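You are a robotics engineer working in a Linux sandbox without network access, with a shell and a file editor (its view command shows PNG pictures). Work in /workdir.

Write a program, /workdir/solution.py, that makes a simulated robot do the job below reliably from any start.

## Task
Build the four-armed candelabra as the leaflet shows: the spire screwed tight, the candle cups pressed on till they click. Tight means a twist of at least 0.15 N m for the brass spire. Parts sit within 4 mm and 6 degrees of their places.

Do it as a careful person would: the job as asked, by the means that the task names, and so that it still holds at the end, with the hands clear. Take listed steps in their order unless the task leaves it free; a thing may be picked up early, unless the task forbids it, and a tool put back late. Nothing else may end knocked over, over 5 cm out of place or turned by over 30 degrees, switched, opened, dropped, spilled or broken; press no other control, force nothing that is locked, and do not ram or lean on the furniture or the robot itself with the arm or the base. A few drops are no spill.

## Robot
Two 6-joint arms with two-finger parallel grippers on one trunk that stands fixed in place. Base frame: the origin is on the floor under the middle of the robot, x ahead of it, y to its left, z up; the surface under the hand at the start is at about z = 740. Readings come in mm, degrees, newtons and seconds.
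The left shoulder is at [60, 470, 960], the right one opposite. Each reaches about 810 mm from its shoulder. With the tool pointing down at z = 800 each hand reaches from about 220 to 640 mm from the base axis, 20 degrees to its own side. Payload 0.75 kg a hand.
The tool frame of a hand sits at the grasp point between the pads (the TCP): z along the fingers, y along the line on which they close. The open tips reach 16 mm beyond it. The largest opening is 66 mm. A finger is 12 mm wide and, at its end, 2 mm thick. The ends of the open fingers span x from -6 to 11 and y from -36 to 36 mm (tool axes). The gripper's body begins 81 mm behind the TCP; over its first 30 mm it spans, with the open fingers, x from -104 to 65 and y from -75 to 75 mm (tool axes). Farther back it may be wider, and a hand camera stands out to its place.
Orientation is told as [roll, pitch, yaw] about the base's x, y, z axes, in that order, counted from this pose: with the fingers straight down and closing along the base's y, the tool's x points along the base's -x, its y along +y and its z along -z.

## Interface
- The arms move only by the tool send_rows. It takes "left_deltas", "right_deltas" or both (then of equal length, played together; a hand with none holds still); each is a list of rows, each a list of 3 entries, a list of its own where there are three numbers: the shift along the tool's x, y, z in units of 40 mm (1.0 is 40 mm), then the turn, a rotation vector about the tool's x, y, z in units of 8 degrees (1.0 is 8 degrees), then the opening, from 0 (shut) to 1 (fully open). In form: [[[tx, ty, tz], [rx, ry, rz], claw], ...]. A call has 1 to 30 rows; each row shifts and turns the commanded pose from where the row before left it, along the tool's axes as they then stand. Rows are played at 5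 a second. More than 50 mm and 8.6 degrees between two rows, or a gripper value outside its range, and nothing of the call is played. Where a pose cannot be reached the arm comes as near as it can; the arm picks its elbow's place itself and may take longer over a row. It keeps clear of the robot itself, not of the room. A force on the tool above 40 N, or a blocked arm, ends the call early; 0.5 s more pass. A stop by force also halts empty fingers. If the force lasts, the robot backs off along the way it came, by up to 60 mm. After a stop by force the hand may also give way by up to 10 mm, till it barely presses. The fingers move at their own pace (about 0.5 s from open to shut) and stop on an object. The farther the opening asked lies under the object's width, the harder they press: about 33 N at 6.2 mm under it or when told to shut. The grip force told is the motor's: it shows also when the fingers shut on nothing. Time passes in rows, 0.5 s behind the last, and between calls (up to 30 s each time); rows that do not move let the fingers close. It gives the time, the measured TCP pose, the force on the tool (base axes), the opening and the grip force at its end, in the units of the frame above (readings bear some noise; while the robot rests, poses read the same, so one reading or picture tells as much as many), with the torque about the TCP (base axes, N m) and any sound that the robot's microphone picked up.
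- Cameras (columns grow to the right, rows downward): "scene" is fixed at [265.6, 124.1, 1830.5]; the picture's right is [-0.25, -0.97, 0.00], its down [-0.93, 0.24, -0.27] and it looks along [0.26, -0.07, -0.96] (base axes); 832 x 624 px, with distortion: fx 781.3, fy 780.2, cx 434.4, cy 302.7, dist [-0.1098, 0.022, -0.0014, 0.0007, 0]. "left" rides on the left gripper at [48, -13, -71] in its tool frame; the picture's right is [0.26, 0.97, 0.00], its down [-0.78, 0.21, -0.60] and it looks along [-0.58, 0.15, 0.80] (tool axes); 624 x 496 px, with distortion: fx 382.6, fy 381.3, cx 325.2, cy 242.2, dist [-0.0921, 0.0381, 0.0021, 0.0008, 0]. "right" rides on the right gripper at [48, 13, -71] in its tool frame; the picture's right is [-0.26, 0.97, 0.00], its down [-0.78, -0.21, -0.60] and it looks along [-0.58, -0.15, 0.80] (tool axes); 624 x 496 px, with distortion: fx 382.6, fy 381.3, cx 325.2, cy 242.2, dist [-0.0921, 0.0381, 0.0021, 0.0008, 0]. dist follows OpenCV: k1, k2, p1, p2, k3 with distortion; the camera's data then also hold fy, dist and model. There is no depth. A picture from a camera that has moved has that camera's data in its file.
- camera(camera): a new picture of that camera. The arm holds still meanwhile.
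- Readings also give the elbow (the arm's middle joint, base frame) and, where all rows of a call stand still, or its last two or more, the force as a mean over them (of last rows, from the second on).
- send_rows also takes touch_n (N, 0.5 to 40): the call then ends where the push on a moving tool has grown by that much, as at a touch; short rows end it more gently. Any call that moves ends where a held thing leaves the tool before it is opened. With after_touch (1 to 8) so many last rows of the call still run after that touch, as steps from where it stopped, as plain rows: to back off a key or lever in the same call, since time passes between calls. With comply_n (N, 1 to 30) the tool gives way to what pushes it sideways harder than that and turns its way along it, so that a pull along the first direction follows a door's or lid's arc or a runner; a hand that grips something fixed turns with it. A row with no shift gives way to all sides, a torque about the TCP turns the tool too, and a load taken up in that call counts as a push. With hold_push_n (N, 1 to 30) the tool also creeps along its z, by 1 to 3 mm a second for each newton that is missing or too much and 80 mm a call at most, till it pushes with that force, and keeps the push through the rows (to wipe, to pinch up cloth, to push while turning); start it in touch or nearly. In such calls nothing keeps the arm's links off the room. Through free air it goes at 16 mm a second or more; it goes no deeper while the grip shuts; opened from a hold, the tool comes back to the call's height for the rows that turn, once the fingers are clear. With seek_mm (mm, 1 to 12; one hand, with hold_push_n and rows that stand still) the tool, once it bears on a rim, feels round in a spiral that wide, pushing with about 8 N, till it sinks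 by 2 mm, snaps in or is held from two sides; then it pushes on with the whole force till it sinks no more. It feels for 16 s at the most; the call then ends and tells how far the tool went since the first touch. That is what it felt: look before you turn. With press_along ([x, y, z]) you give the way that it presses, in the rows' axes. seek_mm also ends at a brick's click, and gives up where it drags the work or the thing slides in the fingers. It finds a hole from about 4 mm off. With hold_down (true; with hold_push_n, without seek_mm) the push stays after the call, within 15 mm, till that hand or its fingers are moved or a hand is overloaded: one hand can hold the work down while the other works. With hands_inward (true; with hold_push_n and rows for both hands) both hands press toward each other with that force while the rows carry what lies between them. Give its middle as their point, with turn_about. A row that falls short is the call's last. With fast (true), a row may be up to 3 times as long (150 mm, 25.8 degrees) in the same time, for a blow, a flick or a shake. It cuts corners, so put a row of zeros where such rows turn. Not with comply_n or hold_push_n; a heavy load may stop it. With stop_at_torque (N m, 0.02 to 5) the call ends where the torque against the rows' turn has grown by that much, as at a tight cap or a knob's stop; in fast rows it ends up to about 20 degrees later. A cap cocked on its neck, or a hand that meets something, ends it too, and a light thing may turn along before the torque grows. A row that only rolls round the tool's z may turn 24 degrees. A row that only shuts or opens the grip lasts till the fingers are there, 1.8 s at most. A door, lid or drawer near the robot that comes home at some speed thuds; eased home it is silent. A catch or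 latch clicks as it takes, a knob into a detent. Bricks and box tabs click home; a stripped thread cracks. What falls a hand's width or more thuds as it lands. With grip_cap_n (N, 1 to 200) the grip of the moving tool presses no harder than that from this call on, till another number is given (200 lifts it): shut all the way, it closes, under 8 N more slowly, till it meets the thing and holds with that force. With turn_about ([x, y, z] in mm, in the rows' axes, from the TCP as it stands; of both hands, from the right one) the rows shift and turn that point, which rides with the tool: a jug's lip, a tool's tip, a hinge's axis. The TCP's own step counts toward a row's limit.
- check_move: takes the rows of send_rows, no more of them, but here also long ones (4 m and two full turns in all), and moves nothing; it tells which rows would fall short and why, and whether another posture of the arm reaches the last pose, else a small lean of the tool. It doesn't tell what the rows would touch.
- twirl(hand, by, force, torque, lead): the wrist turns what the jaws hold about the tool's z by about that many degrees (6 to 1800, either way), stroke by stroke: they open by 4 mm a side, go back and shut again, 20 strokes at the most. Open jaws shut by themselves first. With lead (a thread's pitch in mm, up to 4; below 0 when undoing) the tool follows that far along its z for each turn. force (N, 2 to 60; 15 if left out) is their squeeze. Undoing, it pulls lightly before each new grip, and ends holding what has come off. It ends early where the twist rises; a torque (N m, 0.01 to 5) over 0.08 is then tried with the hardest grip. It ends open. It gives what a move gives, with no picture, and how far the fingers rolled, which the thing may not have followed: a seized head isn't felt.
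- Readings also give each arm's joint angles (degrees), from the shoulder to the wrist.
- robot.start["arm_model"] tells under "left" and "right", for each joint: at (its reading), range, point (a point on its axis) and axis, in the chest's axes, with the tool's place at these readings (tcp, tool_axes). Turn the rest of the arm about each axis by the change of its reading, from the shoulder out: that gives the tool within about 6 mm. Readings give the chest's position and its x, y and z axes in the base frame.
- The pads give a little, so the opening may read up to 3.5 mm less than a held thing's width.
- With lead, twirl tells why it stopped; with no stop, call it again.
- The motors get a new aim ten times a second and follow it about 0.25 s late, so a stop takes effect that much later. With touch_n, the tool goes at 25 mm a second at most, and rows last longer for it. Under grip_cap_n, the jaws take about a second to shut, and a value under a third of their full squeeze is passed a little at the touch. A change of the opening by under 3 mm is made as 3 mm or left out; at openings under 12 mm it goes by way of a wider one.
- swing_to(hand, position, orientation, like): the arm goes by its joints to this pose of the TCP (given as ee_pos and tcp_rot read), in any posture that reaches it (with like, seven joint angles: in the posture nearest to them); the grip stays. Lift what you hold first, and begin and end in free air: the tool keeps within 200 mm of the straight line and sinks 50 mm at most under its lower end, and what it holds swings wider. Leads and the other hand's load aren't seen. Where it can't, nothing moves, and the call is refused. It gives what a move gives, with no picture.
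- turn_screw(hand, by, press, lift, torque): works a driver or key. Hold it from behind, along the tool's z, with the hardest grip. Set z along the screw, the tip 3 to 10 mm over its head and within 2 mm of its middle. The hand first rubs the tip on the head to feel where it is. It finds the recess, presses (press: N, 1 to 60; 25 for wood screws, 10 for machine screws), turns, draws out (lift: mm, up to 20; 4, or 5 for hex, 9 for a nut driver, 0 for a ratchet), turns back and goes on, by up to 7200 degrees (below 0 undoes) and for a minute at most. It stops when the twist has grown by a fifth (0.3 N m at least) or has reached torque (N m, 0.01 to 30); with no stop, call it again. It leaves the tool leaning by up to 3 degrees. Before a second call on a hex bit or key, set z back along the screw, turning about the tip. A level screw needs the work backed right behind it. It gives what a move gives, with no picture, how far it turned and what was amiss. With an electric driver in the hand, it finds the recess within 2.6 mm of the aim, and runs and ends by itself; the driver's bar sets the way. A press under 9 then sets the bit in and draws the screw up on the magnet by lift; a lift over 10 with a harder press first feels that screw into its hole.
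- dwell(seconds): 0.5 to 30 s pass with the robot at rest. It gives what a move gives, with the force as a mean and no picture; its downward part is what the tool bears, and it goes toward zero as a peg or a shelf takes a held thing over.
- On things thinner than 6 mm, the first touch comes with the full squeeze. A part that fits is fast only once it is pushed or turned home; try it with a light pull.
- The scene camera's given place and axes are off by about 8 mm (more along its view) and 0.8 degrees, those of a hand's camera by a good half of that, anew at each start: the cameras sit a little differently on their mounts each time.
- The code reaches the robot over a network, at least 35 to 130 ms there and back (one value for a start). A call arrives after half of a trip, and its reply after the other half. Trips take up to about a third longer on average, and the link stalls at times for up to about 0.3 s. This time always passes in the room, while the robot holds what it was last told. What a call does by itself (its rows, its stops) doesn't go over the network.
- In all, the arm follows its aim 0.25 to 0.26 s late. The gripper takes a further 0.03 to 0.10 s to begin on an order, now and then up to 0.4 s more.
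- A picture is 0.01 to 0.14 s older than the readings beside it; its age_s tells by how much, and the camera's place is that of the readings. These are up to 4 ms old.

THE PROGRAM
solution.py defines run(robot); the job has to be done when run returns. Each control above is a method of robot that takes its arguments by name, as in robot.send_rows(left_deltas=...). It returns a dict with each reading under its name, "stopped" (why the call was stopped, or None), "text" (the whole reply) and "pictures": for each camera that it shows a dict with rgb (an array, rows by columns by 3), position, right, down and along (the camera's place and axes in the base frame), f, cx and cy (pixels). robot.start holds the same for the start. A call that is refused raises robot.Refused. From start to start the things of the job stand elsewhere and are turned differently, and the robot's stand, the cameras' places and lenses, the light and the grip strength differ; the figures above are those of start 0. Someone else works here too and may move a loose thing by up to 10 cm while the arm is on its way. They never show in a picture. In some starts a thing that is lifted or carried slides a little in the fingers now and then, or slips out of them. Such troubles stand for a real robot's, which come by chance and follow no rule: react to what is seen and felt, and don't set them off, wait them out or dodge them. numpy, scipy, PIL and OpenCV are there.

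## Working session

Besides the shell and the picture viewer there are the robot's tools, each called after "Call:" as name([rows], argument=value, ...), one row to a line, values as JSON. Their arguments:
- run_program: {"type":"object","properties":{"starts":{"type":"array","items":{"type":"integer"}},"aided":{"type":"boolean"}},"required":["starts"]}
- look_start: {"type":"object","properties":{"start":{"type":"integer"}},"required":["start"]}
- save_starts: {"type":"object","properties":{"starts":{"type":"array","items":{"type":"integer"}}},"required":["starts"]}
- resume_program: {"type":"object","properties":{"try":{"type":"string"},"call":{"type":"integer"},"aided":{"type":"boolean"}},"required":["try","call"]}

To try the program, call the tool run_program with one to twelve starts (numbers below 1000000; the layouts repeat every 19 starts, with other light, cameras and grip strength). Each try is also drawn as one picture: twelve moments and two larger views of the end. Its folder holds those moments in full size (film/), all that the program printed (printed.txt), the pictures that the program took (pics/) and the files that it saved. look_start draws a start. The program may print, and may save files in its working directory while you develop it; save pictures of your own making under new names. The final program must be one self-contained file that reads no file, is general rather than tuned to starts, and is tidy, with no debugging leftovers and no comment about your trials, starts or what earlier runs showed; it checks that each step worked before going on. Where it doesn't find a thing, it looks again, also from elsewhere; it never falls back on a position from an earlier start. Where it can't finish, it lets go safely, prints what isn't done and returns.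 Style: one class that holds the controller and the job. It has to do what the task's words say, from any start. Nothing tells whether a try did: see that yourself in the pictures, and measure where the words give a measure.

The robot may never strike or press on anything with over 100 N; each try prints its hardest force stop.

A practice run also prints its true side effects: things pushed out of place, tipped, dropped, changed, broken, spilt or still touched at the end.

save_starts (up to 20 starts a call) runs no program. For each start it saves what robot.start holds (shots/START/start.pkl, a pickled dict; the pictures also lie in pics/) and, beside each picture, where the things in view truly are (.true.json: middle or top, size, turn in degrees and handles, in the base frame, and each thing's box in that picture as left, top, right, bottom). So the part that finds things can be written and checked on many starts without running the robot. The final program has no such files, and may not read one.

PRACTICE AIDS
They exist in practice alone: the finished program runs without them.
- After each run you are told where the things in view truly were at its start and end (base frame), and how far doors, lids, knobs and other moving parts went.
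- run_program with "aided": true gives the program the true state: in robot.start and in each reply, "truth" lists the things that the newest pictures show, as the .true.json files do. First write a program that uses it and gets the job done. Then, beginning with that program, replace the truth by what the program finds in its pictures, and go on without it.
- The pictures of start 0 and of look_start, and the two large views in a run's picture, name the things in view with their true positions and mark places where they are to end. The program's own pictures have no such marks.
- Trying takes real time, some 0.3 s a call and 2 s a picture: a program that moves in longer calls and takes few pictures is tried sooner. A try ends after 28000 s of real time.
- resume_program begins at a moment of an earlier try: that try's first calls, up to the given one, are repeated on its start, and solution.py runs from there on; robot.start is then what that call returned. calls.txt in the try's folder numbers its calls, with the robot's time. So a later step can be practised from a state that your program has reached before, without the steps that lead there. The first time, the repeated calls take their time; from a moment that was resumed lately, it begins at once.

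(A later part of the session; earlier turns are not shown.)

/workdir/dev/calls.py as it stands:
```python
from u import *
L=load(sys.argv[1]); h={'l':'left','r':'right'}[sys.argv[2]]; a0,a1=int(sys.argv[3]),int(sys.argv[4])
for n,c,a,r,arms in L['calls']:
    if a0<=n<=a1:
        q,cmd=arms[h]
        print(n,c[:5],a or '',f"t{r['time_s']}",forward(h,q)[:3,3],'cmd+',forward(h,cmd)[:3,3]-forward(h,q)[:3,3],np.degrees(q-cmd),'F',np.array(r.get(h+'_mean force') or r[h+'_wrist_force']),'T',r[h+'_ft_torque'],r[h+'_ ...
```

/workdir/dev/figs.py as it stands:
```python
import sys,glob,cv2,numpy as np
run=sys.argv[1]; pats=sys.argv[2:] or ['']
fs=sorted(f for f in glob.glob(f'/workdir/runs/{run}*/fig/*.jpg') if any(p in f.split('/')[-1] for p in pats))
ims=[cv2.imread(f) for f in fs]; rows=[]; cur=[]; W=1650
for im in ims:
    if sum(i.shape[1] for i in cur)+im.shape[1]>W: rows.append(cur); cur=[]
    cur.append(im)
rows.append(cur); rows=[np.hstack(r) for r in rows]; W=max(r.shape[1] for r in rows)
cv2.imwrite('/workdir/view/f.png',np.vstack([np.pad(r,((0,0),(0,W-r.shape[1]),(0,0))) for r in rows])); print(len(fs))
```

```bash
cd /workdir && awk -F'[][]' '$2>=340 && $2<=665' runs/036_start64/log.txt | grep -vE "work sup|sight seat" | cut -c1-200
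```

```text
[352]   twists -0.1 -0.1 -0.11 -0.06 -0.08 -0.07 -0.11 -0.1 0.27 0.33 0.25 0.18 -0.11 0.27 0.23 0.16 0.21 -0.09 0.21 0.27 0.32 0.36 -0.1 0.33 0.35 0.31 0.31
[354]   SEATED spire 7.3 sup 0.38/231 fill 0.97 [1.8 0.2 7.3][0.1 0.9 0. ]
[357]   SEATED spire 2.3 sup 0.27/427 fill 0.98 [ 0.8 -0.3  2.3][-0.4 -0.3 -0. ]
[357] take arm [513.  32. 757.] left tilt 12 at [72. 10. 21.] w 16.0 score -3.9 rest t=1317
[363]   refit arm [0.9, 0.92, 0.9] [-0.9  0.4  0.1][-0.5 -0.4  0. ] low 1.5
[367]   gripped 14.4
[369]   held arm gap 14.1 moved 8.0 sup 0.31/129 max 0.34  [-0.5  0.3  1.2][-4.1 -0.  -3. ]
[371]   held arm gap 14.1 moved 8.8 sup 0.25/284 max 0.26  [-1.7  0.7  2.7][-3.5  0.7 -2.3]
[371]   set down [521. 273. 783.] tool 71 lean 0
[378]   held arm gap 14.1 moved 2.9 sup 0.36/321 max 0.36  [ 0.5  0.2 -0.8][-0.4  3.2  0.3]
[383]   held arm gap 14.1 moved 0.2 sup 0.38/318 max 0.38  [-0.  0.  0.][0.  0.1 0.1]
[389]   held arm gap 13.8 moved 1.2 sup 0.33/312 max 0.34  [-0.4  0.   0. ][ 0.   0.7 -0.7]
[389]   ENTERED
[391]   slide 22.0 [-0.2  1.1 17. ] [0.  0.3 7.5] [-0.1  0.6 -1.7]
[393]   held arm gap 13.8 moved 0.7 sup 0.37/273 max 0.37  [-0.2  0.  -0. ][ 0.2 -0.4  0.6]
[393]   HOME [ 0.   0.6 -2.7]
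[393]   let go gap 13.8
[396] take arm [521. 272. 781.] left tilt 20 at [71. -1. 26.] w 17.0 score -0.7 seat t=1463
[402]   refit arm [0.74, 0.73, 0.6] [ 0.7  0.6 -1.4][0.2 4.2 1. ] low 10.7
[404]   refit arm [0.68, 0.68, 0.66] [-0.2  0.4  0.1][-0.2  0.2 -0.5] low 10.9
[408]   gripped 15.3
[410]   held arm gap 15.3 moved 3.2 sup 0.26/109 max 0.26  [ 2.1  0.5 -1.1][ 0.5 -1.6  0.3]
[414]   held arm gap 15.3 moved 0.9 sup 0.26/272 max 0.27  [-0.6  0.2  0.5][-0.6  0.2 -0.3]
[419]   held arm gap 15.3 moved 0.6 sup 0.30/278 max 0.31  [0.  0.1 0.1][-0.1 -0.3  0.2]
[424]   held arm gap 15.3 moved 0.7 sup 0.30/266 max 0.31  [ 0. -0. -0.][-0.2 -0.5  0.4]
[424]   ENTERED
[426]   slide 22.0 [ 0.2  0.5 13.7] [0.9 0.5 4.4] [ 2.2  0.1 -3.1]
[428]   held arm gap 15.0 moved 3.3 sup 0.30/249 max 0.30  [ 0.2  0.3 -0.2][-0.6  1.7  1.1]
[428]   HOME [ 0.3  0.8 -0.7]
[428]   let go gap 15.0
[433]   SEATED arm 0.0 sup 0.32/471 fill 0.98 [ 0.6 -1.3 -0. ][ 1.9 -0.9 -0.7]
[433] take arm [593. 283. 761.] left tilt 4 at [70.  8. 19.] w 15.5 score -1.2 seat t=1552
[440]   refit arm [0.8, 0.8, 0.79] [-1.   0.1 -1. ][ 0.4 -0.2  0.6] low 0.2
[444]   gripped 15.6
[446]   held arm gap 15.6 moved 2.2 sup 0.35/96 max 0.37  [0.8 0.4 0.8][-0.5 -1.  -0.4]
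[450]   held arm gap 15.3 moved 4.7 sup 0.32/233 max 0.35  [0.1 0.6 0.2][1.3 0.6 2.8]
[455]   held arm gap 15.3 moved 0.7 sup 0.33/242 max 0.34  [ 0.1  0.1 -0.1][-0.5  0.9 -0.1]
[458]   held arm gap 15.3 moved 0.3 sup 0.34/238 max 0.35  [-0.   0.   0.1][ 0.1 -0.4 -0. ]
[461]   held arm gap 15.3 moved 1.3 sup 0.32/237 max 0.32  [-0.1 -0.1  0. ][-0.3  1.5 -0.4]
[461]   ENTERED
[463]   slide 22.0 [-0.4  0.1 17. ] [0.  0.  8.2] [ 0.1 -0.5 -0.6]
[465]   held arm gap 15.3 moved 0.6 sup 0.32/242 max 0.32  [-0.1 -0.   0. ][-0.3  0.3 -0.1]
[465]   HOME [-0.2 -0.4 -0.5]
[465]   let go gap 15.3
[470]   SEATED arm 1.0 sup 0.30/457 fill 0.99 [ 0.3 -0.2 -1. ][ 0.5  1.5 -1.7]
[470] take arm [495. 235. 773.] left tilt 23 at [69. -2. 23.] w 16.5 score -1.6 seat t=1656
[476]   refit arm [0.83, 0.81, 0.88] [-0.2  0.1 -0.8][ 0.1  1.  -0.3] low 0.8
[480]   gripped 15.0
[482]   held arm gap 15.0 moved 1.7 sup 0.31/55 max 0.33  [1.  0.3 0.7][ 0.4  0.5 -0.1]
[487]   held arm gap 15.0 moved 2.1 sup 0.38/188 max 0.39  [-0.7  0.   1.2][0.5 0.4 1.1]
[492]   held arm gap 15.0 moved 0.4 sup 0.42/188 max 0.42  [0.  0.1 0.2][ 0.3  0.3 -0. ]
[497]   held arm gap 15.0 moved 0.1 sup 0.38/186 max 0.39  [ 0.  -0.  -0.1][ 0.1  0.1 -0.1]
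[497]   ENTERED
[499]   slide 22.0 [-0.1  1.  17.1] [0.3 0.3 9.1] [-0.   0.4  2.2]
[501]   held arm gap 15.0 moved 0.8 sup 0.35/166 max 0.35  [ 0. -0. -0.][-0.4  0.2 -0.3]
[501]   HOME [0.1 0.1 2. ]
[501]   let go gap 15.0
[506]   SEATED arm 0.7 sup 0.35/390 fill 0.98 [-0.2  0.9 -0.7][-0.6 -1.   0.2]
[506] take arm [368. 148. 746.] left tilt 50 at [ 0. 10. -0.] w 13.1 score -6.5 rest t=1772
[513]   refit arm [0.79, 0.78, 0.78] [-0.5  0.3  0.4][ 0.5  0.6 -0.5] low 2.2
[516]   gripped 14.7
[518]   held arm gap 14.7 moved 2.6 sup 0.22/111 max 0.22  [1.  0.1 0.7][0.8 1.  0.2]
[518]   set down [353. 246. 745.] tool 51 lean 90
[521]   held arm gap 14.7 moved 0.3 sup 0.22/111 max 0.22  [-0.1  0.1  0.1][ 0.2 -0.  -0. ]
[523]   let go gap 14.7
[526] take arm [353. 246. 745.] left tilt 50 at [72. 10. 21.] w 16.8 score -3.0 rest t=1849
[532]   refit arm [0.79, 0.86, 0.74] [0.8 0.1 1.6][ 4.3 -6.7  1.1] low 1.3
[534]   refit arm [0.83, 0.82, 0.88] [-0.1  0.2 -0.4][ 0.3  1.2 -0.5] low 1.4
[537]   gripped 15.6
[539]   held arm gap 15.6 moved 1.6 sup 0.30/163 max 0.31  [ 0.3  0.4 -0.8][-0.4  1.1 -0.1]
[539]   set down [521. 221. 783.] tool 29 lean 0
[543]   held arm gap 15.6 moved 0.4 sup 0.38/277 max 0.39  [-0.2  0.2  0.3][ 0.  -0.  -0.2]
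[547]   held arm gap 15.6 moved 0.2 sup 0.39/273 max 0.39  [0.  0.1 0. ][-0.1  0.3  0.1]
[552]   held arm gap 15.6 moved 1.9 sup 0.41/272 max 0.41  [-0.1  0.1 -0.1][-1.2 -0.1 -0. ]
[552]   ENTERED
[554]   slide 22.0 [-0.  -1.4 17.2] [0.3 0.1 7.2] [ 0.4 -1.1 -2.6]
[556]   held arm gap 15.6 moved 1.6 sup 0.42/223 max 0.43  [-0.1  0.1  0. ][-1.2  0.5 -0.1]
[556]   HOME [-0.4 -1.8 -1.3]
[556]   let go gap 15.6
[559] take arm [520. 224. 782.] left tilt 60 at [ 4. -0. 21.] w 12.1 score 0.2 seat t=1959
[566]   refit arm [0.67, 0.71, 0.65] [-0.1 -0.1 -1.7][-1.9 -3.  -0.3] low 11.2
[568]   refit arm [0.66, 0.65, 0.56] [-0.1 -0.   0. ][0.1 0.1 0. ] low 11.2
[572]   gripped 12.9
[574]   held arm gap 12.9 moved 11.7 sup 0.18/92 max 0.25  [-0.4  0.1 -0.3][-2.4  7.8 -0.4]
[576]   held arm gap 12.9 moved 0.7 sup 0.26/205 max 0.27  [ 0.   0.3 -0.5][ 0.1 -0.1 -0.7]
[583]   held arm gap 12.9 moved 1.9 sup 0.31/178 max 0.32  [0.4 0.2 0.3][-0.1 -0.3  1.6]
[587]   held arm gap 12.9 moved 1.4 sup 0.30/179 max 0.31  [-1.3  0.2 -0.2][-0.1 -0.3 -0.2]
[590]   held arm gap 12.9 moved 3.6 sup 0.28/160 max 0.28  [-0.4  0.2  0. ][-0.3 -2.7  0.9]
[590]   ENTERED
[595]   slide 22.0 [-0.7 -1.2 16.4] [-0.6 -1.4 11.4] [-0.5 -1.4  9.4] [-0.7 -0.9  5.1] [-0.9 -1.4  2.7] [-1.2 -1.3  2.5]
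[597]   held arm gap 12.9 moved 1.2 sup 0.29/138 max 0.29  [-0.4  0.   0.1][ 0.6 -0.8  0.2]
[597]   HOME [-1.9 -1.   2.4]
[597]   let go gap 12.9
[602]   SEATED arm 0.5 sup 0.33/346 fill 0.99 [ 0.1 -0.8 -0.5][-1.6 -0.4 -1.5]
[602] take pan [ 535. -242.  756.] right tilt 30 at [ 0. -0. 15.] w 46.4 score 0.6 seat t=2104
[608]   refit pan [1.04, 1.04, 0.73, 1.05] [ 0.  -0.8  0.4][-0.1  0.  -0. ] low 9.2
[612]   gripped 43.8
[614]   held pan gap 43.8 moved 6.3 sup 0.38/138 max 0.38  [-5.1  0.5 -0.5][-3.7 -0.5  2.3]
[616]   held pan gap 43.8 moved 3.6 sup 0.26/240 max 0.31  [-2.4  0.1 -0.1][-3.7 -0.3  2.1]
[621]   held pan gap 43.8 moved 2.9 sup 0.40/265 max 0.40  [-2.4  0.6 -1.2][-0.7 -0.1  0.2]
[626]   held pan gap 43.8 moved 0.3 sup 0.41/262 max 0.41  [-0.2  0.   0.2][-0.1 -0.1  0.1]
[630]   held pan gap 43.8 moved 0.3 sup 0.42/269 max 0.42  [-0.2 -0.   0.3][-0.1 -0.   0.1]
[634]   held pan gap 43.8 moved 0.5 sup 0.39/275 max 0.39  [-0.3 -0.1  0.4][-0.1 -0.2  0.2]
[634]   ENTERED
[635]    SOUND thud
[635]   slide 20.8 [ 0.5  0.2 16. ] [-1.4 -0.1 14.8]
[635] TROUBLE the pan has slipped out | advance deliver install put_on drive_home slide_on slide_on moved lose
[635] STOCK 1
[637]    SOUND thud
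[653] search 7 (0.75,) 3s pan[331 135 748] missing {}
[653] take pan [ 535. -332.  756.] right tilt 30 at [-0. -0. 15.] w 46.4 score 0.6 seat t=2253
[658]   refit pan [1.02, 1.02, 0.72, 1.06] [-0.5  0.1  0.6][-0.1  0.5  0. ] low 9.7
[661]   gripped 45.3
[663]   held pan gap 45.3 moved 27.5 sup 0.36/150 max 0.46 SWITCH 0.46/152 [4.  1.5 3.4][-1.3 59.5  8. ]
[665]   held pan gap 45.3 moved 2.6 sup 0.40/301 max 0.43  [1.4 1.1 1.6][-0.  -0.6  0.5]
```

View /workdir/runs/036_start64/film.png

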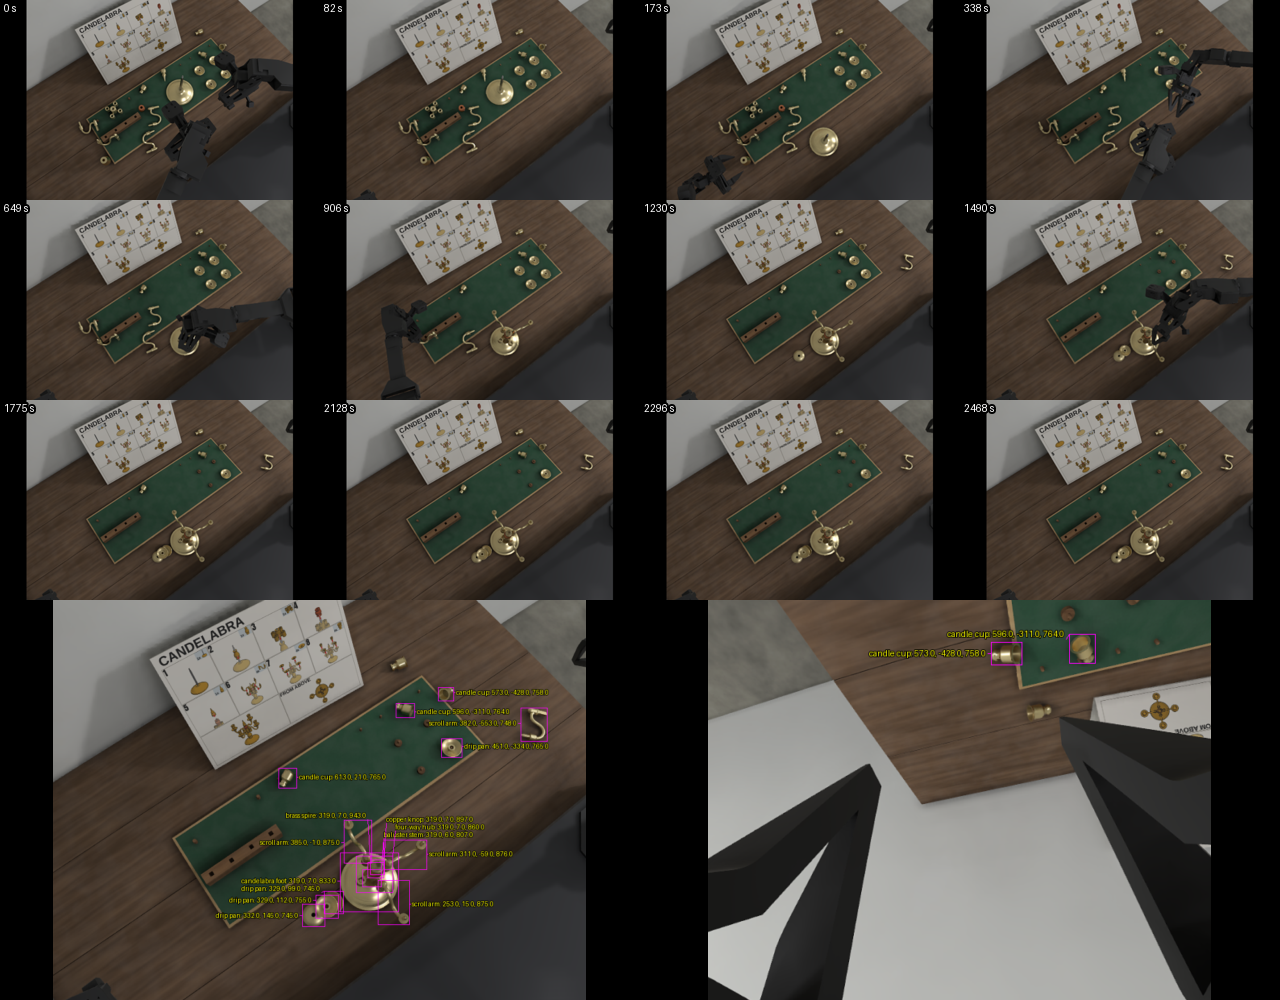

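```bash
cd /workdir/dev && python3 calls.py 036_start64 r 628 640 | cut -c1-260; cd ..; awk -F'[][]' '$2>=618 && $2<=700' runs/036_start64/log.txt | grep -E "work sup|sight seat|SEATED|slide|HOME" | cut -c1-200; python3 dev/figs.py 036_start64 0621_ 0626_ 0630_ 0634_ 0670_ 0675_ 0676_ 0680_ 0681_
```

```text
628 send_  t1183.7 [327.8 108.  926.6] cmd+ [-0.6  4.9 15.9] [-0.2  0.7  1.1  0.1 -0.1  0. ] F [-2.9 -8.7 -0.4] T [-0.12, 0.02, -0.09] 43.8 
631 send_  t1186.2 [327.6 108.9 926.7] cmd+ [ 4.5  1.8 15.7] [ 0.3  0.8  1.1  0.2 -0.2  0.1] F [-1.8 -3.3  0.2] T [-0.13, 0.03, -0.05] 43.8 
632 send_  t1188.0 [328.5 107.7 918. ] cmd+ [3.5 1.4 9.7] [ 0.3  0.4  0.8 -0.2 -0.1  0.3] F [1.1 2.9 3. ] T [-0.12, 0.08, 0.04] 43.8 
635 send_  t1190.9 [327.8 109.  916.4] cmd+ [5.2 2.8 8.3] [0.3 0.2 0.8 0.2 0.5 0.4] F [ -5.8 -13.2   4.2] T [0.0, 0.29, -0.04] 7.2 
636 swing {'hand': 'right', 'position': [332.96405484894, 111.74214808914088, 924.7363467431439], 'orientation': [-8.844986052692597, -31.425623952741578, 57.49858607233088], 'like': [69.44688902539711, 43.40355178216593, 0.0, 55.01027115742167, -18.5756500413
637 send_  t1197.3 [ 375.4 -471.7 1128.7] cmd+ [-1.3 -1.4  5.7] [0.3 0.9 0.1 0.  0.3 0.1] F [5.7 0.5 3.8] T [0.06, -0.15, 0.02] 65.7 
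638 send_  t1199.3 [ 375.2 -471.7 1128.4] cmd+ [-1.2 -1.4  6. ] [0.3 0.9 0.1 0.  0.3 0.1] F [5.1 0.7 3.4] T [0.06, -0.1, 0.03] 65.7 
640 send_  t1203.5 [ 374.9 -471.9 1128.1] cmd+ [-0.9 -1.2  6.3] [ 0.2  0.8  0.2 -0.   0.4  0.1] F [4.8 0.4 2.8] T [0.05, -0.1, 0.04] 65.7 
[621]   work sup 0.29 0.26 n 209  [-0.1  0.1 -1.2][-0.1 -0.1  0.1] slack [0.  0.1 0. ]
[621]   sight seat 0.31/379 [ 0.2 -0.5  0.2][ 0.4 -0.3  0. ] held 0.41/263 [ 0.5  0.4 -0.8][-0.2  0.3 -0.3] at [-1.9 -1.3  9.4]
[626]   work sup 0.28 0.27 n 214  [-0.2 -0.2 -0.2][-0. -0.  0.] slack [-0.1 -0.  -0. ]
[626]   sight seat 0.32/382 [-0.  -0.5  0.5][ 0.4 -0.3  0. ] held 0.41/266 [ 0.2  0.1 -0.4][-0.   0.1 -0.1] at [-2.2  0.3  8.2]
[630]   work sup 0.28 0.27 n 209  [-0.1  0.4 -0.1][-0.  -0.  -0.1] slack [ 0.2  0.1 -0.3]
[630]   sight seat 0.33/352 [ 0.2 -0.6  0.3][ 0.4 -0.3  0. ] held 0.42/271 [ 0.2  0.1 -0.3][-0.   0.1 -0.1] at [ 0.3 -0.7  3.7]
[634]   work sup 0.28 0.28 n 210  [ 0.2  0.  -0.1][-0. -0.  0.] slack [-0.2  0.5 -0.3]
[634]   sight seat 0.33/261 [ 0.3 -0.6  0.3][ 0.2 -0.1  0. ] held 0.39/275 [ 0.2  0.  -0.2][ 0.   0.1 -0.1] at [ 0.5  0.2 -4.8]
[635]   slide 20.8 [ 0.5  0.2 16. ] [-1.4 -0.1 14.8]
[635] TROUBLE the pan has slipped out | advance deliver install put_on drive_home slide_on slide_on moved lose
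[671]   work sup 0.21 0.21 n 230  [0.  0.  0.1][-0.1  0.  -0.3] slack [ 0.1 -0.  -0. ]
[671]   sight seat 0.04/399 [1.  0.  0.9][-0. -0. -0.] held 0.40/268 [-0.2 -0.1  0.2][-0.1  0.1  0.1] at [-2.6  1.2 14.6]
[676]   work sup 0.22 0.22 n 220  [0.  0.2 0.2][-0.   0.  -0.2] slack [ 0.2 -0.1 -0.3]
[676]   sight seat 0.04/352 [ 0.3 -0.1  0.5][ 0.   0.1 -0. ] held 0.41/274 [-0.  -0.   0.1][-0. -0.  0.] at [ 0.8 -1.9  4.3]
[682]   work sup 0.23 0.23 n 197  [ 0.  -0.  -0.2][-0.1 -0.   0.1] slack [-0.   0.4 -0.4]
[682]   sight seat 0.06/244 [-2.3 -1.  -0.7][-0.   0.2 -0. ] held 0.42/285 [-0. -0.  0.][-0. -0.  0.] at [ 2.8 -0.8 -7.6]
[684]   slide 20.8 [ 2.8 -0.8 13.2] [ 0.9 -1.8  1.2] [-0.3 -1.6 -6.7]
[686]   HOME [-0.3 -2.2 -6.9]
[691]   work sup 0.23 0.23 n 353  [ 1.2 -0.3  1.2][-0.1  0.1 -0.1] slack [ 1.5 -0.2  0.3]
[691]   SEATED pan inf sup 0.07/355 fill 0.19 [ 0.3 -2.   1.5][-1.3  0.2 -0. ]
[693]   work sup 0.23 0.23 n 503  [-1.3 -0.  -0.2][-0.1  0.  -0.3] slack [ 0.1  0.2 -0.3] [ 0.5 -0.4 -0.6]
[693]   SEATED pan inf sup 0.07/532 fill 0.12 [ 0.7 -3.   2.5][-2.   0.2 -0. ]
5
```

View /workdir/view/f.png

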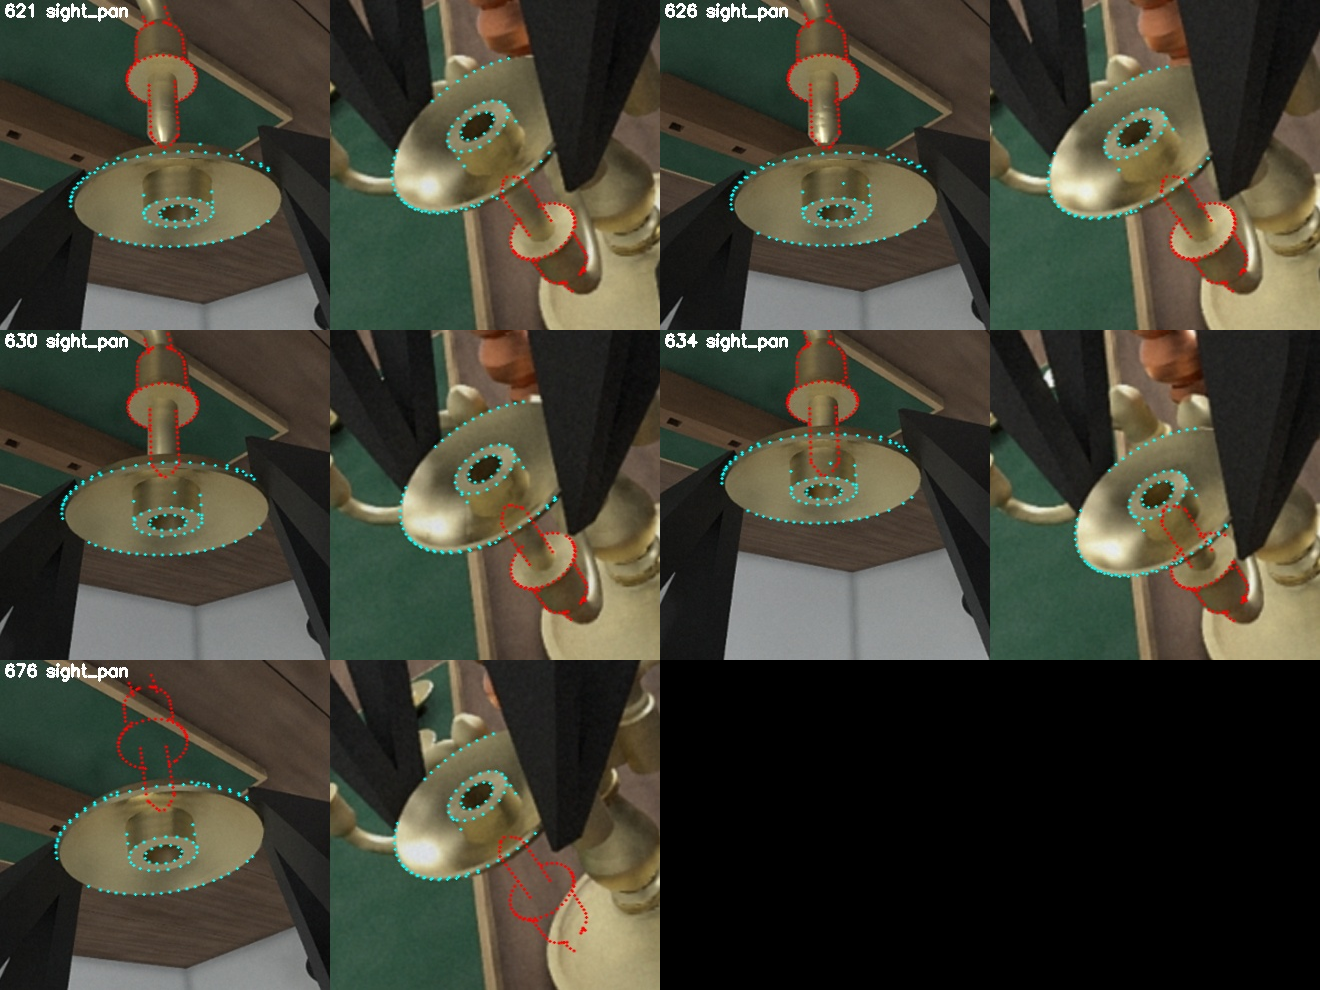

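```bash
cd /workdir && awk -F'[][]' '$2>=350 && $2<=610' runs/036_start75/log.txt | grep -vE "work sup" | cut -c1-190
```

```text
[366]   twists -0.08 -0.16 -0.09 -0.11 -0.08 -0.11 -0.06 -0.1 0.38 0.33 0.22 0.27 -0.11 0.35 0.25 0.3 0.36 -0.1 0.22 0.24 0.37 0.36
[368]   SEATED spire 6.8 sup 0.25/228 fill 0.96 [ 0.4 -1.1  6.8][0.9 0.1 0. ]
[371]   SEATED spire 2.0 sup 0.25/439 fill 0.97 [ 0.7 -0.1  2. ][-0.3 -0.7 -0. ]
[371] take arm [521. 171. 787.] left tilt 17 at [71. -1. 26.] w 17.0 score -0.7 seat t=1274
[378]   refit arm [0.65, 0.65, 0.71] [0.7 0.1 2.4][0.  0.1 0.1] low 14.5
[380]   refit arm [0.67, 0.67, 0.72] [-0.   0.  -0.1][-0.  0.  0.] low 14.4
[384]   gripped 16.0
[386]   held arm gap 16.0 moved 1.6 sup 0.31/111 max 0.31  [1.3 0.1 0.3][-0.5 -0.5  0.4]
[390]   held arm gap 16.0 moved 1.3 sup 0.25/243 max 0.26  [-0.1  0.2  0.5][0.5 0.8 0.5]
[390]   sight seat 0.24/190 [ 0.1 -0.   0.1][-0.1  0.  -0. ] held 0.26/363 [-0.   0.2 -0.1][ 0.3 -0.  -0.1] at [ 5.1  1.2 12.5]
[394]   held arm gap 16.0 moved 0.6 sup 0.26/236 max 0.29  [-0.   0.1  0. ][ 0.2 -0.3  0.1]
[394]   sight seat 0.26/172 [ 0.   0.3 -0.1][-0.   0.  -0.1] held 0.28/354 [ 0.1 -0.  -0.2][ 0.1 -0.   0.1] at [1.3 0.3 4.7]
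[398]   held arm gap 15.5 moved 9.0 sup 0.25/222 max 0.26  [-0.   0.5 -0.6][-3.4  4.6  0.9]
[400]   held arm gap 15.5 moved 0.4 sup 0.27/220 max 0.29  [0.1 0.2 0. ][-0.2  0.1  0.1]
[400]   NOT HOME [-8.4 -0.5 26. ]
[400]   WITHDRAW 38.0
[401] TROUBLE the arm has shifted in the fingers | advance deliver install put_on enter enter sight sight check_slip
[407]   held arm gap 15.5 moved 1.3 sup 0.34/272 max 0.34  [ 0.1 -0.  -0.3][ 0.1 -0.8 -0.6]
[407]   sight seat 0.26/191 [ 0.3  0.  -0.2][-0.   0.1 -0.1] held 0.34/413 [-0.  -0.  -0.1][ 0.  -0.  -0.1] at [-1.8  0.5 13.7]
[412]   held arm gap 15.5 moved 0.3 sup 0.34/267 max 0.34  [-0.   0.  -0.1][-0.1  0.1  0.1]
[412]   sight seat 0.25/181 [0.2 0.1 0. ][-0.2  0.1 -0.1] held 0.34/402 [-0.  -0.  -0.1][ 0.1 -0.1 -0.1] at [ 0.1 -1.6  3.9]
[416]   held arm gap 15.5 moved 5.5 sup 0.34/256 max 0.34  [ 0.3  0.  -0.4][-0.   3.9  0.1]
[416]   sight seat 0.26/177 [0.1 0.2 0.1][-0.2  0.1 -0.2] held 0.34/380 [ 0.  -0.  -0.1][-0.   0.1 -0.1] at [ 0.7 -0.4  4. ]
[416]   WITHDRAW 27.0
[419]   held arm gap 15.5 moved 0.7 sup 0.33/263 max 0.35  [ 0.1 -0.   0. ][0.  0.6 0.1]
[419]   sight seat 0.25/189 [ 0.2  0.2 -0. ][-0.   0.1 -0.1] held 0.34/388 [0.  0.  0.1][0.  0.1 0. ] at [ 0.5  0.5 10.9]
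[423]   held arm gap 15.5 moved 0.2 sup 0.33/264 max 0.34  [-0.1  0.  -0.1][-0.1 -0.2 -0.1]
[423]   sight seat 0.26/180 [ 0.1  0.2 -0. ][-0.1  0.1 -0.1] held 0.33/391 [0.  0.  0.1][0.1 0.  0. ] at [ 0.2 -0.6  4.1]
[426]   held arm gap 15.5 moved 0.2 sup 0.33/258 max 0.34  [ 0.  -0.1 -0.1][-0.  -0.1  0.2]
[426]   sight seat 0.27/172 [0.3 0.1 0.2][-0.1  0.1 -0.1] held 0.34/383 [-0. -0. -0.][ 0.1  0.1 -0.1] at [ 2.9  1.4 -2.1]
[426]   WITHDRAW 27.0
[429]   held arm gap 15.5 moved 0.2 sup 0.34/266 max 0.34  [ 0.  -0.  -0.1][-0.  -0.2  0.1]
[429]   sight seat 0.26/176 [0.2 0.2 0.1][-0.1  0.1 -0.1] held 0.34/392 [ 0.  0. -0.][ 0.1 -0.  -0. ] at [2.8 1.6 4.5]
[433]   held arm gap 15.5 moved 0.3 sup 0.33/258 max 0.33  [-0.   0.   0.1][ 0.1 -0.1  0.1]
[433]   sight seat 0.27/179 [0.2 0.2 0.2][-0.1  0.1 -0.1] held 0.34/389 [-0.  0. -0.][-0.   0.  -0.1] at [0.1 0.3 4.2]
[436]   held arm gap 15.5 moved 0.4 sup 0.32/253 max 0.32  [0. 0. 0.][0.  0.2 0.2]
[436]   sight seat 0.27/172 [0.3 0.2 0.2][-0.1  0.1 -0.2] held 0.33/377 [ 0.  -0.  -0.1][ 0.  0. -0.] at [ 3.   1.5 -2.3]
[436]   WITHDRAW 27.0
[437]   NOT ENTERED
[437]   WITHDRAW 34.0
[441]   held arm gap 15.5 moved 1.2 sup 0.35/230 max 0.35  [ 0.1 -0.1 -0.2][ 0.  -0.8  0.7]
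[441]   sight seat 0.31/288 [0.4 0.4 0.2][-0.1 -0.3 -0.1] held 0.35/346 [ 0.  -0.1 -0.1][-0.  -0.1  0. ] at [ 4.9  3.6 14.9]
[446]   held arm gap 15.5 moved 1.0 sup 0.34/234 max 0.35  [0.  0.  0.2][ 0.   0.8 -0.3]
[446]   sight seat 0.28/210 [0.2 0.2 0.1][-0.2 -0.2 -0.2] held 0.35/346 [-0.1  0.   0. ][ 0.   0.1 -0.2] at [-0.9 -0.6  5.4]
[449]   held arm gap 15.5 moved 7.4 sup 0.35/233 max 0.35  [ 0.5 -0.  -0.6][-0.1  5.1  0.5]
[451]   held arm gap 15.5 moved 0.6 sup 0.35/231 max 0.35  [0.1 0.1 0.2][-0.1  0.6 -0. ]
[451]   NOT HOME [ 0.6 -0.9 25.9]
[451]   WITHDRAW 38.0
[452] TROUBLE the arm has shifted in the fingers | advance deliver install put_on enter enter sight sight check_slip
[452]   set down [521. 272. 786.] tool 34 lean 0
[457]   held arm gap 15.5 moved 1.5 sup 0.34/252 max 0.35  [-0.1 -0.1  0.2][ 0.1  0.5 -1. ]
[457]   sight seat 0.22/248 [ 0.2 -0.6  0.2][-0.2  0.2 -0. ] held 0.35/381 [-0.  -0.   0.1][ 0.1 -0.1  0. ] at [-0.7  0.6  9.2]
[460]   held arm gap 15.5 moved 0.1 sup 0.34/255 max 0.36  [ 0.  -0.1  0.1][0.1 0.1 0. ]
[460]   sight seat 0.22/232 [ 0.2 -0.6 -0.1][-0.2  0.1 -0. ] held 0.35/382 [ 0.   0.  -0.1][ 0.  -0.   0.1] at [0.6 0.5 4.3]
[465]   held arm gap 15.5 moved 0.2 sup 0.34/247 max 0.35  [-0.  -0.1  0. ][ 0.   0.1 -0. ]
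[465]   sight seat 0.18/227 [ 0.2 -0.6 -0.2][-0.   0.1 -0.1] held 0.35/368 [ 0.  -0.  -0.1][ 0.1 -0.2  0.1] at [ 1.1  0.7 -5.2]
[465]   ENTERED
[467]   slide 22.0 [ 1.1  0.7 16.8] [1.2 1.3 7.9] [ 1.3  1.  -0.3]
[469]   held arm gap 15.5 moved 0.6 sup 0.33/224 max 0.33  [ 0.2 -0.2 -0.2][-0.4 -0.1  0.4]
[469]   HOME [0.9 0.7 0.3]
[469]   let go gap 15.5
[472] take arm [520. 271. 789.] left tilt 21 at [71. -1. 26.] w 17.0 score -0.7 seat t=1574
[478]   refit arm [0.54, 0.56, 0.68] [ 0.6  0.1 -3.1][-0.1  2.2 -0.5] low 13.3
[480]   refit arm [0.58, 0.58, 0.67] [ 0.1  0.1 -0.1][-0.1  0.1 -0. ] low 13.3
[484]   gripped 16.1
[486]   held arm gap 16.1 moved 1.6 sup 0.32/110 max 0.32  [-0.2 -0.2  0.1][ 0.3 -0.9  0.4]
[491]   held arm gap 16.0 moved 1.2 sup 0.26/244 max 0.27  [-0.5  0.2  0.7][-1.1  0.7 -0.4]
[491]   sight seat 0.25/193 [-0.2  0.1  0.2][-0.   0.1 -0.1] held 0.26/371 [-0.3  0.2  0.3][ 0.1  0.1 -0.2] at [ 4.4 -2.  10. ]
[496]   held arm gap 16.0 moved 0.8 sup 0.26/245 max 0.27  [-0.1  0.2 -0.1][-0.4  0.1  0.3]
[496]   sight seat 0.24/179 [ 0.   0.5 -0.2][-0.1  0.1 -0.1] held 0.26/371 [-0.3  0.1  0.3][-0.  -0.  -0.1] at [ 0.3 -0.4  6. ]
[502]   held arm gap 15.7 moved 8.3 sup 0.23/226 max 0.26  [ 0.   0.  -0.8][-2.5  4.6  1. ]
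[504]   held arm gap 15.7 moved 1.3 sup 0.26/228 max 0.27  [ 0.7  0.1 -0.6][-0.4  0.2  0.2]
[504]   NOT HOME [-4.8  2.  27.4]
[504]   WITHDRAW 38.0
[505] TROUBLE the arm has shifted in the fingers | advance deliver install put_on enter enter sight sight check_slip
[510]   held arm gap 15.7 moved 1.3 sup 0.30/271 max 0.31  [ 0.1 -0.  -0.1][ 0.4 -0.8 -0.4]
[510]   sight seat 0.25/195 [ 0.4  0.  -0. ][-0.1  0.1 -0.1] held 0.30/402 [ 0.  -0.1 -0.1][ 0.2 -0.   0. ] at [-3.2  1.5 13.1]
[515]   held arm gap 15.7 moved 0.3 sup 0.32/264 max 0.32  [ 0.   0.3 -0. ][-0.1  0.1 -0. ]
[515]   sight seat 0.27/179 [0.4 0.1 0. ][-0.2  0.1 -0.1] held 0.32/400 [-0.1  0.1  0.1][ 0.   0.1 -0.2] at [-0.8  0.8  6.1]
[521]   held arm gap 15.7 moved 5.4 sup 0.33/256 max 0.33  [ 0.3  0.  -0.4][0.  3.9 0.4]
[521]   sight seat 0.26/180 [0.2 0.1 0. ][-0.2 -0.  -0.2] held 0.32/384 [-0.   0.  -0.1][ 0. -0. -0.] at [ 1.  -1.4  4. ]
[521]   WITHDRAW 27.0
[524]   held arm gap 15.7 moved 0.7 sup 0.33/260 max 0.33  [ 0.1 -0.  -0.1][ 0.   0.5 -0. ]
[524]   sight seat 0.26/190 [0.2 0.1 0.1][-0.2  0.  -0.1] held 0.33/386 [-0.  0. -0.][ 0.   0.1 -0.2] at [ 0.7 -1.4  8.1]
[529]   held arm gap 15.7 moved 0.1 sup 0.32/263 max 0.32  [ 0.  -0.  -0.1][-0.  0.  0.]
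[529]   sight seat 0.26/178 [0.2 0.  0.2][-0.2 -0.  -0.2] held 0.33/391 [0.  0.  0.1][ 0.1  0.  -0. ] at [ 1.  -0.   3.9]
[532]   held arm gap 15.5 moved 7.3 sup 0.33/253 max 0.33  [ 0.3  0.1 -0.7][0.1 5.2 0.2]
[534]   held arm gap 15.5 moved 0.3 sup 0.33/250 max 0.34  [ 0.1 -0.   0. ][-0.1  0.2  0.1]
[534]   NOT HOME [-0.5 -0.5 24.5]
[534]   WITHDRAW 38.0
[535] TROUBLE the arm has shifted in the fingers | advance deliver install put_on enter enter sight sight check_slip
[535]   set down [519. 271. 789.] tool 34 lean 0
[540]   held arm gap 15.5 moved 1.1 sup 0.34/237 max 0.34  [ 0.  -0.2  0. ][-0.   0.5 -0.5]
[540]   sight seat 0.30/234 [ 0.4 -1.3 -0.6][-0.3  0.1 -0.1] held 0.35/357 [ 0.1 -0.1 -0.2][-0.  -0.1  0.1] at [-1.7  2.4  9.9]
[545]   held arm gap 15.5 moved 0.3 sup 0.33/236 max 0.33  [-0.1 -0.   0.1][-0.1  0.  -0.2]
[545]   sight seat 0.30/225 [ 0.2 -0.9 -0.3][-0.3  0.2 -0. ] held 0.33/356 [ 0.1 -0.1 -0.1][-0.1 -0.1  0.1] at [-0.4 -0.7  6.7]
[551]   held arm gap 15.5 moved 0.4 sup 0.32/221 max 0.33  [ 0.  -0.2  0.2][-0.2  0.1  0.1]
[551]   sight seat 0.25/221 [ 0.3 -1.1 -0.4][-0.3  0.1  0. ] held 0.33/333 [ 0.1 -0.1 -0.2][-0.1 -0.2  0.1] at [-0.2 -0.2 -5.6]
[551]   ENTERED
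[553]   slide 22.0 [-0.2 -0.2 16.4] [ 0.4 -0.5  7.5] [ 0.3 -0.9 -1.6]
[555]   held arm gap 15.5 moved 0.7 sup 0.34/177 max 0.34  [ 0.2 -0.1 -0.2][ 0.5 -0.1  0.4]
[555]   HOME [ 0.2 -0.2 -1.9]
[555]   let go gap 15.5
[558] take arm [521. 272. 786.] left tilt 20 at [71. -1. 26.] w 17.0 score -0.7 seat t=1840
[565]   refit arm [0.65, 0.62, 0.67] [ 1.1  0.7 -1.7][0.5 3.3 0.9] low 12.5
[567]   refit arm [0.62, 0.6, 0.7] [ 0.1 -0.1 -0.1][-0.1  0.1 -0. ] low 12.5
[570]   gripped 16.0
[572]   held arm gap 16.0 moved 2.3 sup 0.30/109 max 0.33  [-0.3 -0.1  0.3][ 0.2 -1.3  0.5]
[576]   held arm gap 16.0 moved 1.6 sup 0.26/257 max 0.28  [-0.7  0.4  1. ][-0.8  1.   0. ]
[576]   sight seat 0.25/197 [-0.2  0.1  0.3][-0.1  0.1 -0.1] held 0.28/390 [-0.3  0.2  0.3][ 0.  -0.2 -0.1] at [ 1.9 -2.7  8.7]
[579]   held arm gap 16.0 moved 1.1 sup 0.27/253 max 0.29  [0.  0.1 0. ][-0.6  0.6  0.1]
[579]   sight seat 0.25/180 [-0.   0.1  0.1][-0.1  0.1 -0. ] held 0.27/376 [-0.   0.  -0.1][ 0.1 -0.1 -0. ] at [-1.1 -0.1  5. ]
[582]   held arm gap 15.7 moved 8.2 sup 0.25/237 max 0.27  [ 0.1  0.3 -0.9][-2.1  4.6  0.9]
[584]   held arm gap 15.7 moved 0.7 sup 0.26/228 max 0.29  [ 0.1  0.2 -0. ][-0.3  0.4 -0.1]
[584]   NOT HOME [-2.3  1.8 27.1]
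[584]   WITHDRAW 38.0
[585] TROUBLE the arm has shifted in the fingers | advance deliver install put_on enter enter sight sight check_slip
[590]   held arm gap 15.7 moved 1.5 sup 0.32/265 max 0.33  [ 0.7 -0.  -0.8][ 0.1 -0.8 -0.4]
[590]   sight seat 0.25/193 [ 0.4  0.1 -0.2][ 0.   0.1 -0.1] held 0.33/395 [ 0.  -0.  -0.1][-0.   0.  -0.1] at [-2.5  0.1 12.3]
[594]   held arm gap 15.7 moved 0.6 sup 0.33/266 max 0.34  [ 0.  0. -0.][-0.1  0.4 -0. ]
[594]   sight seat 0.25/183 [ 0.3  0.1 -0.1][-0.1  0.1 -0.1] held 0.34/395 [-0. -0. -0.][ 0.1  0.  -0. ] at [ 0.  -0.1  6.1]
[598]   held arm gap 15.5 moved 9.0 sup 0.32/252 max 0.32  [ 0.5  0.1 -0.8][0.2 6.5 0.6]
[600]   held arm gap 15.5 moved 0.5 sup 0.32/253 max 0.32  [ 0.1 -0.  -0.1][-0.1  0.2  0.1]
[600]   NOT HOME [-0.7 -1.3 24.8]
[600]   WITHDRAW 38.0
[601] TROUBLE the arm has shifted in the fingers | advance deliver install put_on enter enter sight sight check_slip
[601]   set down [520. 273. 789.] tool 32 lean 0
[608]   held arm gap 15.5 moved 1.1 sup 0.34/240 max 0.34  [ 0.1 -0.2  0. ][ 0.2  0.7 -0.4]
[608]   sight seat 0.30/244 [ 0.2 -1.7 -0.1][-0.3  0.2 -0.1] held 0.33/359 [ 0.  -0.1 -0.2][ 0.2 -0.1  0.1] at [-0.1  2.3 10.1]
```

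```bash
cd /workdir && python3 dev/figs.py 036_start75 0394_ 0412_ 0416_ 0423_ 0426_ 0436_ 0446_ 0449_; cd dev; python3 calls.py 036_start75 l 391 450 | cut -c1-200
```

```text
9
391 send_  t720.1 [324.6 -94.8 921.5] cmd+ [-1.5 -2.9 27.9] [-0.3  2.7 -0.4  0.3  0.7 -0.6] F [  8.9 -18.9  -1. ] T [0.07, 0.04, -0.11] 16.0 
392 send_  t721.2 [324.5 -94.9 920.8] cmd+ [-1.9 -2.7 28.2] [-0.3  2.7 -0.4  0.3  0.5 -0.5] F [  8.9 -19.1  -0.8] T [0.07, 0.09, -0.07] 16.0 
395 send_  t723.5 [324. -94. 921.] cmd+ [-1.  -4.1 12.6] [-0.2  0.5  1.2  0.  -0.3 -0.2] F [-0.   1.6  0. ] T [-0.06, 0.04, -0.07] 16.0 
396 send_  t725.2 [322.6 -94.1 911.4] cmd+ [ 4.1 -0.1  4. ] [ 0.4  0.3  0.1 -0.1  0.4 -0.2] F [-1.3  2.3  3.6] T [0.33, 0.05, -0.07] 15.5 
401 send_  t728.7 [321.7 -91.8 923.8] cmd+ [ 6.1 -3.9 35.2] [ 0.3  2.1  1.9  0.1 -0.4  0.2] F [-1.   0.8 -6.1] T [-0.16, -0.08, 0.01] 15.5 
402 send_  t732.9 [322.4 -92.3 926. ] cmd+ [ 5.5 -3.5 33. ] [ 0.3  2.   1.7  0.1 -0.3  0.2] F [-0.5 -0.5 -5.3] T [-0.1, -0.07, 0.01] 15.5 
403 send_  t734.5 [322.5 -94.  927.1] cmd+ [ 3.7 -1.  29.3] [ 0.3  2.5  0.2 -0.2  0.3  0.2] F [  6.5 -17.5  -1.4] T [0.13, 0.01, 0.06] 15.5 
404 swing {'hand': 'right', 'position': [375.42414343441123, -478.35561495675904, 1128.8876999343488], 'orientation': [-3.3104595890680195, -20.3398244315616, 1.2457529766498971], 'like': [0.389039350
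405 send_  t739.5 [322.9 -93.1 927.5] cmd+ [ 3.3 -2.  28.9] [ 0.3  2.3  0.5 -0.2  0.2  0.1] F [  6.8 -15.8  -1.5] T [0.07, 0.01, 0.08] 15.5 
408 send_  t741.8 [322.8 -95.5 916.5] cmd+ [-2.5 -6.8 14.4] [-0.4  0.7  1.1 -0.1  0.2 -0.1] F [-6.3 14.5 -1.6] T [-0.06, -0.07, 0.08] 15.5 
409 send_  t742.9 [322.3 -95.1 917.5] cmd+ [-1.7 -7.7 35.2] [-0.5  2.5  1.   0.3  0.5 -0.7] F [ 1.   0.2 -6.1] T [-0.1, -0.11, -0.06] 15.5 
410 send_  t744.1 [320.1 -96.4 916. ] cmd+ [-1.5 -3.3  9.6] [-0.2  0.8  0.1 -0.2  0.5 -0.1] F [-3.1  8.8  0.6] T [0.1, 0.1, -0.06] 15.5 
413 send_  t746.5 [320.9 -96.1 916.4] cmd+ [ 4.3 -1.1 29.9] [ 0.3  2.7 -0.1 -0.1  0.6  0.2] F [  5.2 -12.9  -1.4] T [0.08, -0.02, 0.11] 15.5 
414 send_  t748.3 [321.4 -98.3 912.5] cmd+ [3.6 2.1 2.3] [ 0.4  0.5 -0.5  0.1  0.4  0.3] F [ 1.1 -3.6  6. ] T [0.27, 0.13, 0.07] 15.5 
417 send_  t750.6 [322.5 -98.4 918.9] cmd+ [ 5.4 -3.8 34.6] [0.3 2.5 1.  0.1 0.4 0. ] F [ 0.1 -1.8 -5.3] T [0.12, 0.06, 0.11] 15.5 
420 send_  t753.0 [318.7 -96.1 918.2] cmd+ [-0.9 -4.3 28.5] [-0.2  2.3  0.4  0.1  0.3 -0.2] F [  7.  -14.   -2.4] T [0.01, -0.04, -0.03] 15.5 
421 send_  t754.2 [319.2 -96.2 916.3] cmd+ [ 6.1 -3.7 15.6] [ 0.4  0.6  1.2 -0.   0.2  0.2] F [-4.8 10.4 -1.4] T [-0.15, 0.04, 0.08] 15.5 
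424 send_  t757.0 [320.3 -98.4 911.2] cmd+ [3.4 1.8 4.7] [ 0.4  0.5 -0.1 -0.2 -0.   0.2] F [ 1.6 -4.2  3.5] T [0.03, -0.07, -0.03] 15.5 
427 send_  t759.5 [320.6 -98.  917.7] cmd+ [ 6.5 -4.2 36.1] [0.4 2.5 1.3 0.1 0.1 0. ] F [-0.8 -0.  -6.2] T [-0.17, -0.02, 0.09] 15.5 
430 send_  t761.9 [320.7 -95.  916.1] cmd+ [ 5.3 -4.5 15.8] [ 0.3  0.6  1.2 -0.2  0.3 -0.1] F [-5.7 12.6 -2.4] T [-0.08, -0.11, -0.06] 15.5 
431 send_  t763.1 [320.4 -95.7 916.3] cmd+ [-1.1 -7.2 15.9] [-0.3  0.7  1.1 -0.2  0.4  0.3] F [-5.5 13.2 -2. ] T [-0.05, -0.05, 0.0] 15.5 
434 send_  t765.9 [320.5 -98.7 910.2] cmd+ [-3.8 -2.1  5.8] [-0.3  0.6 -0.1 -0.3  0.1 -0. ] F [ 1.  -0.3  3.1] T [0.03, -0.1, -0.08] 15.5 
437 send_  t768.5 [ 320.5 -100.   918.2] cmd+ [-0.2 -5.9 35.2] [-0.2  2.6  0.8  0.1  0.3 -0.3] F [ 1.  -1.  -6.5] T [-0.13, -0.01, -0.01] 15.5 
438 send_  t769.9 [ 320.7 -101.   927.9] cmd+ [ 0.1 -5.6 32.7] [-0.2  2.3  0.9  0.2  0.4 -0.4] F [ 2.1 -3.8 -5.2] T [0.17, -0.07, -0.09] 15.5 
439 send_  t772.5 [ 320.3 -101.4  928.7] cmd+ [ 0.5 -5.2 31.9] [-0.2  2.3  0.9  0.2  0.3 -0.4] F [ 3.6 -7.4 -3.5] T [0.14, -0.07, -0.05] 15.5 
442 send_  t775.0 [318.8 -98.6 916.4] cmd+ [ 5.   0.3 10.4] [ 0.5  0.9  0.  -0.2  0.3 -0.3] F [-2.   2.9  0.6] T [-0.1, -0.17, -0.11] 15.5 
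443 send_  t776.1 [318.5 -97.2 916.9] cmd+ [ 6.2 -1.2 29. ] [ 0.4  2.3  0.5  0.1  0.2 -0.2] F [  6.2 -15.2  -2. ] T [-0.13, -0.02, -0.09] 15.5 
444 send_  t777.3 [320.1 -96.9 917.3] cmd+ [ 6.5 -4.2 16.8] [ 0.4  0.7  1.3 -0.2  0.2 -0. ] F [-5.3 11.4 -1.8] T [-0.01, 0.04, -0.05] 15.5 
447 send_  t780.1 [ 319.5 -100.2  910.9] cmd+ [-2.8 -1.3  6.3] [-0.3  0.6 -0.  -0.1 -0.1  0.1] F [ 4.7 -8.8  4.9] T [0.24, 0.11, 0.06] 15.5 
```

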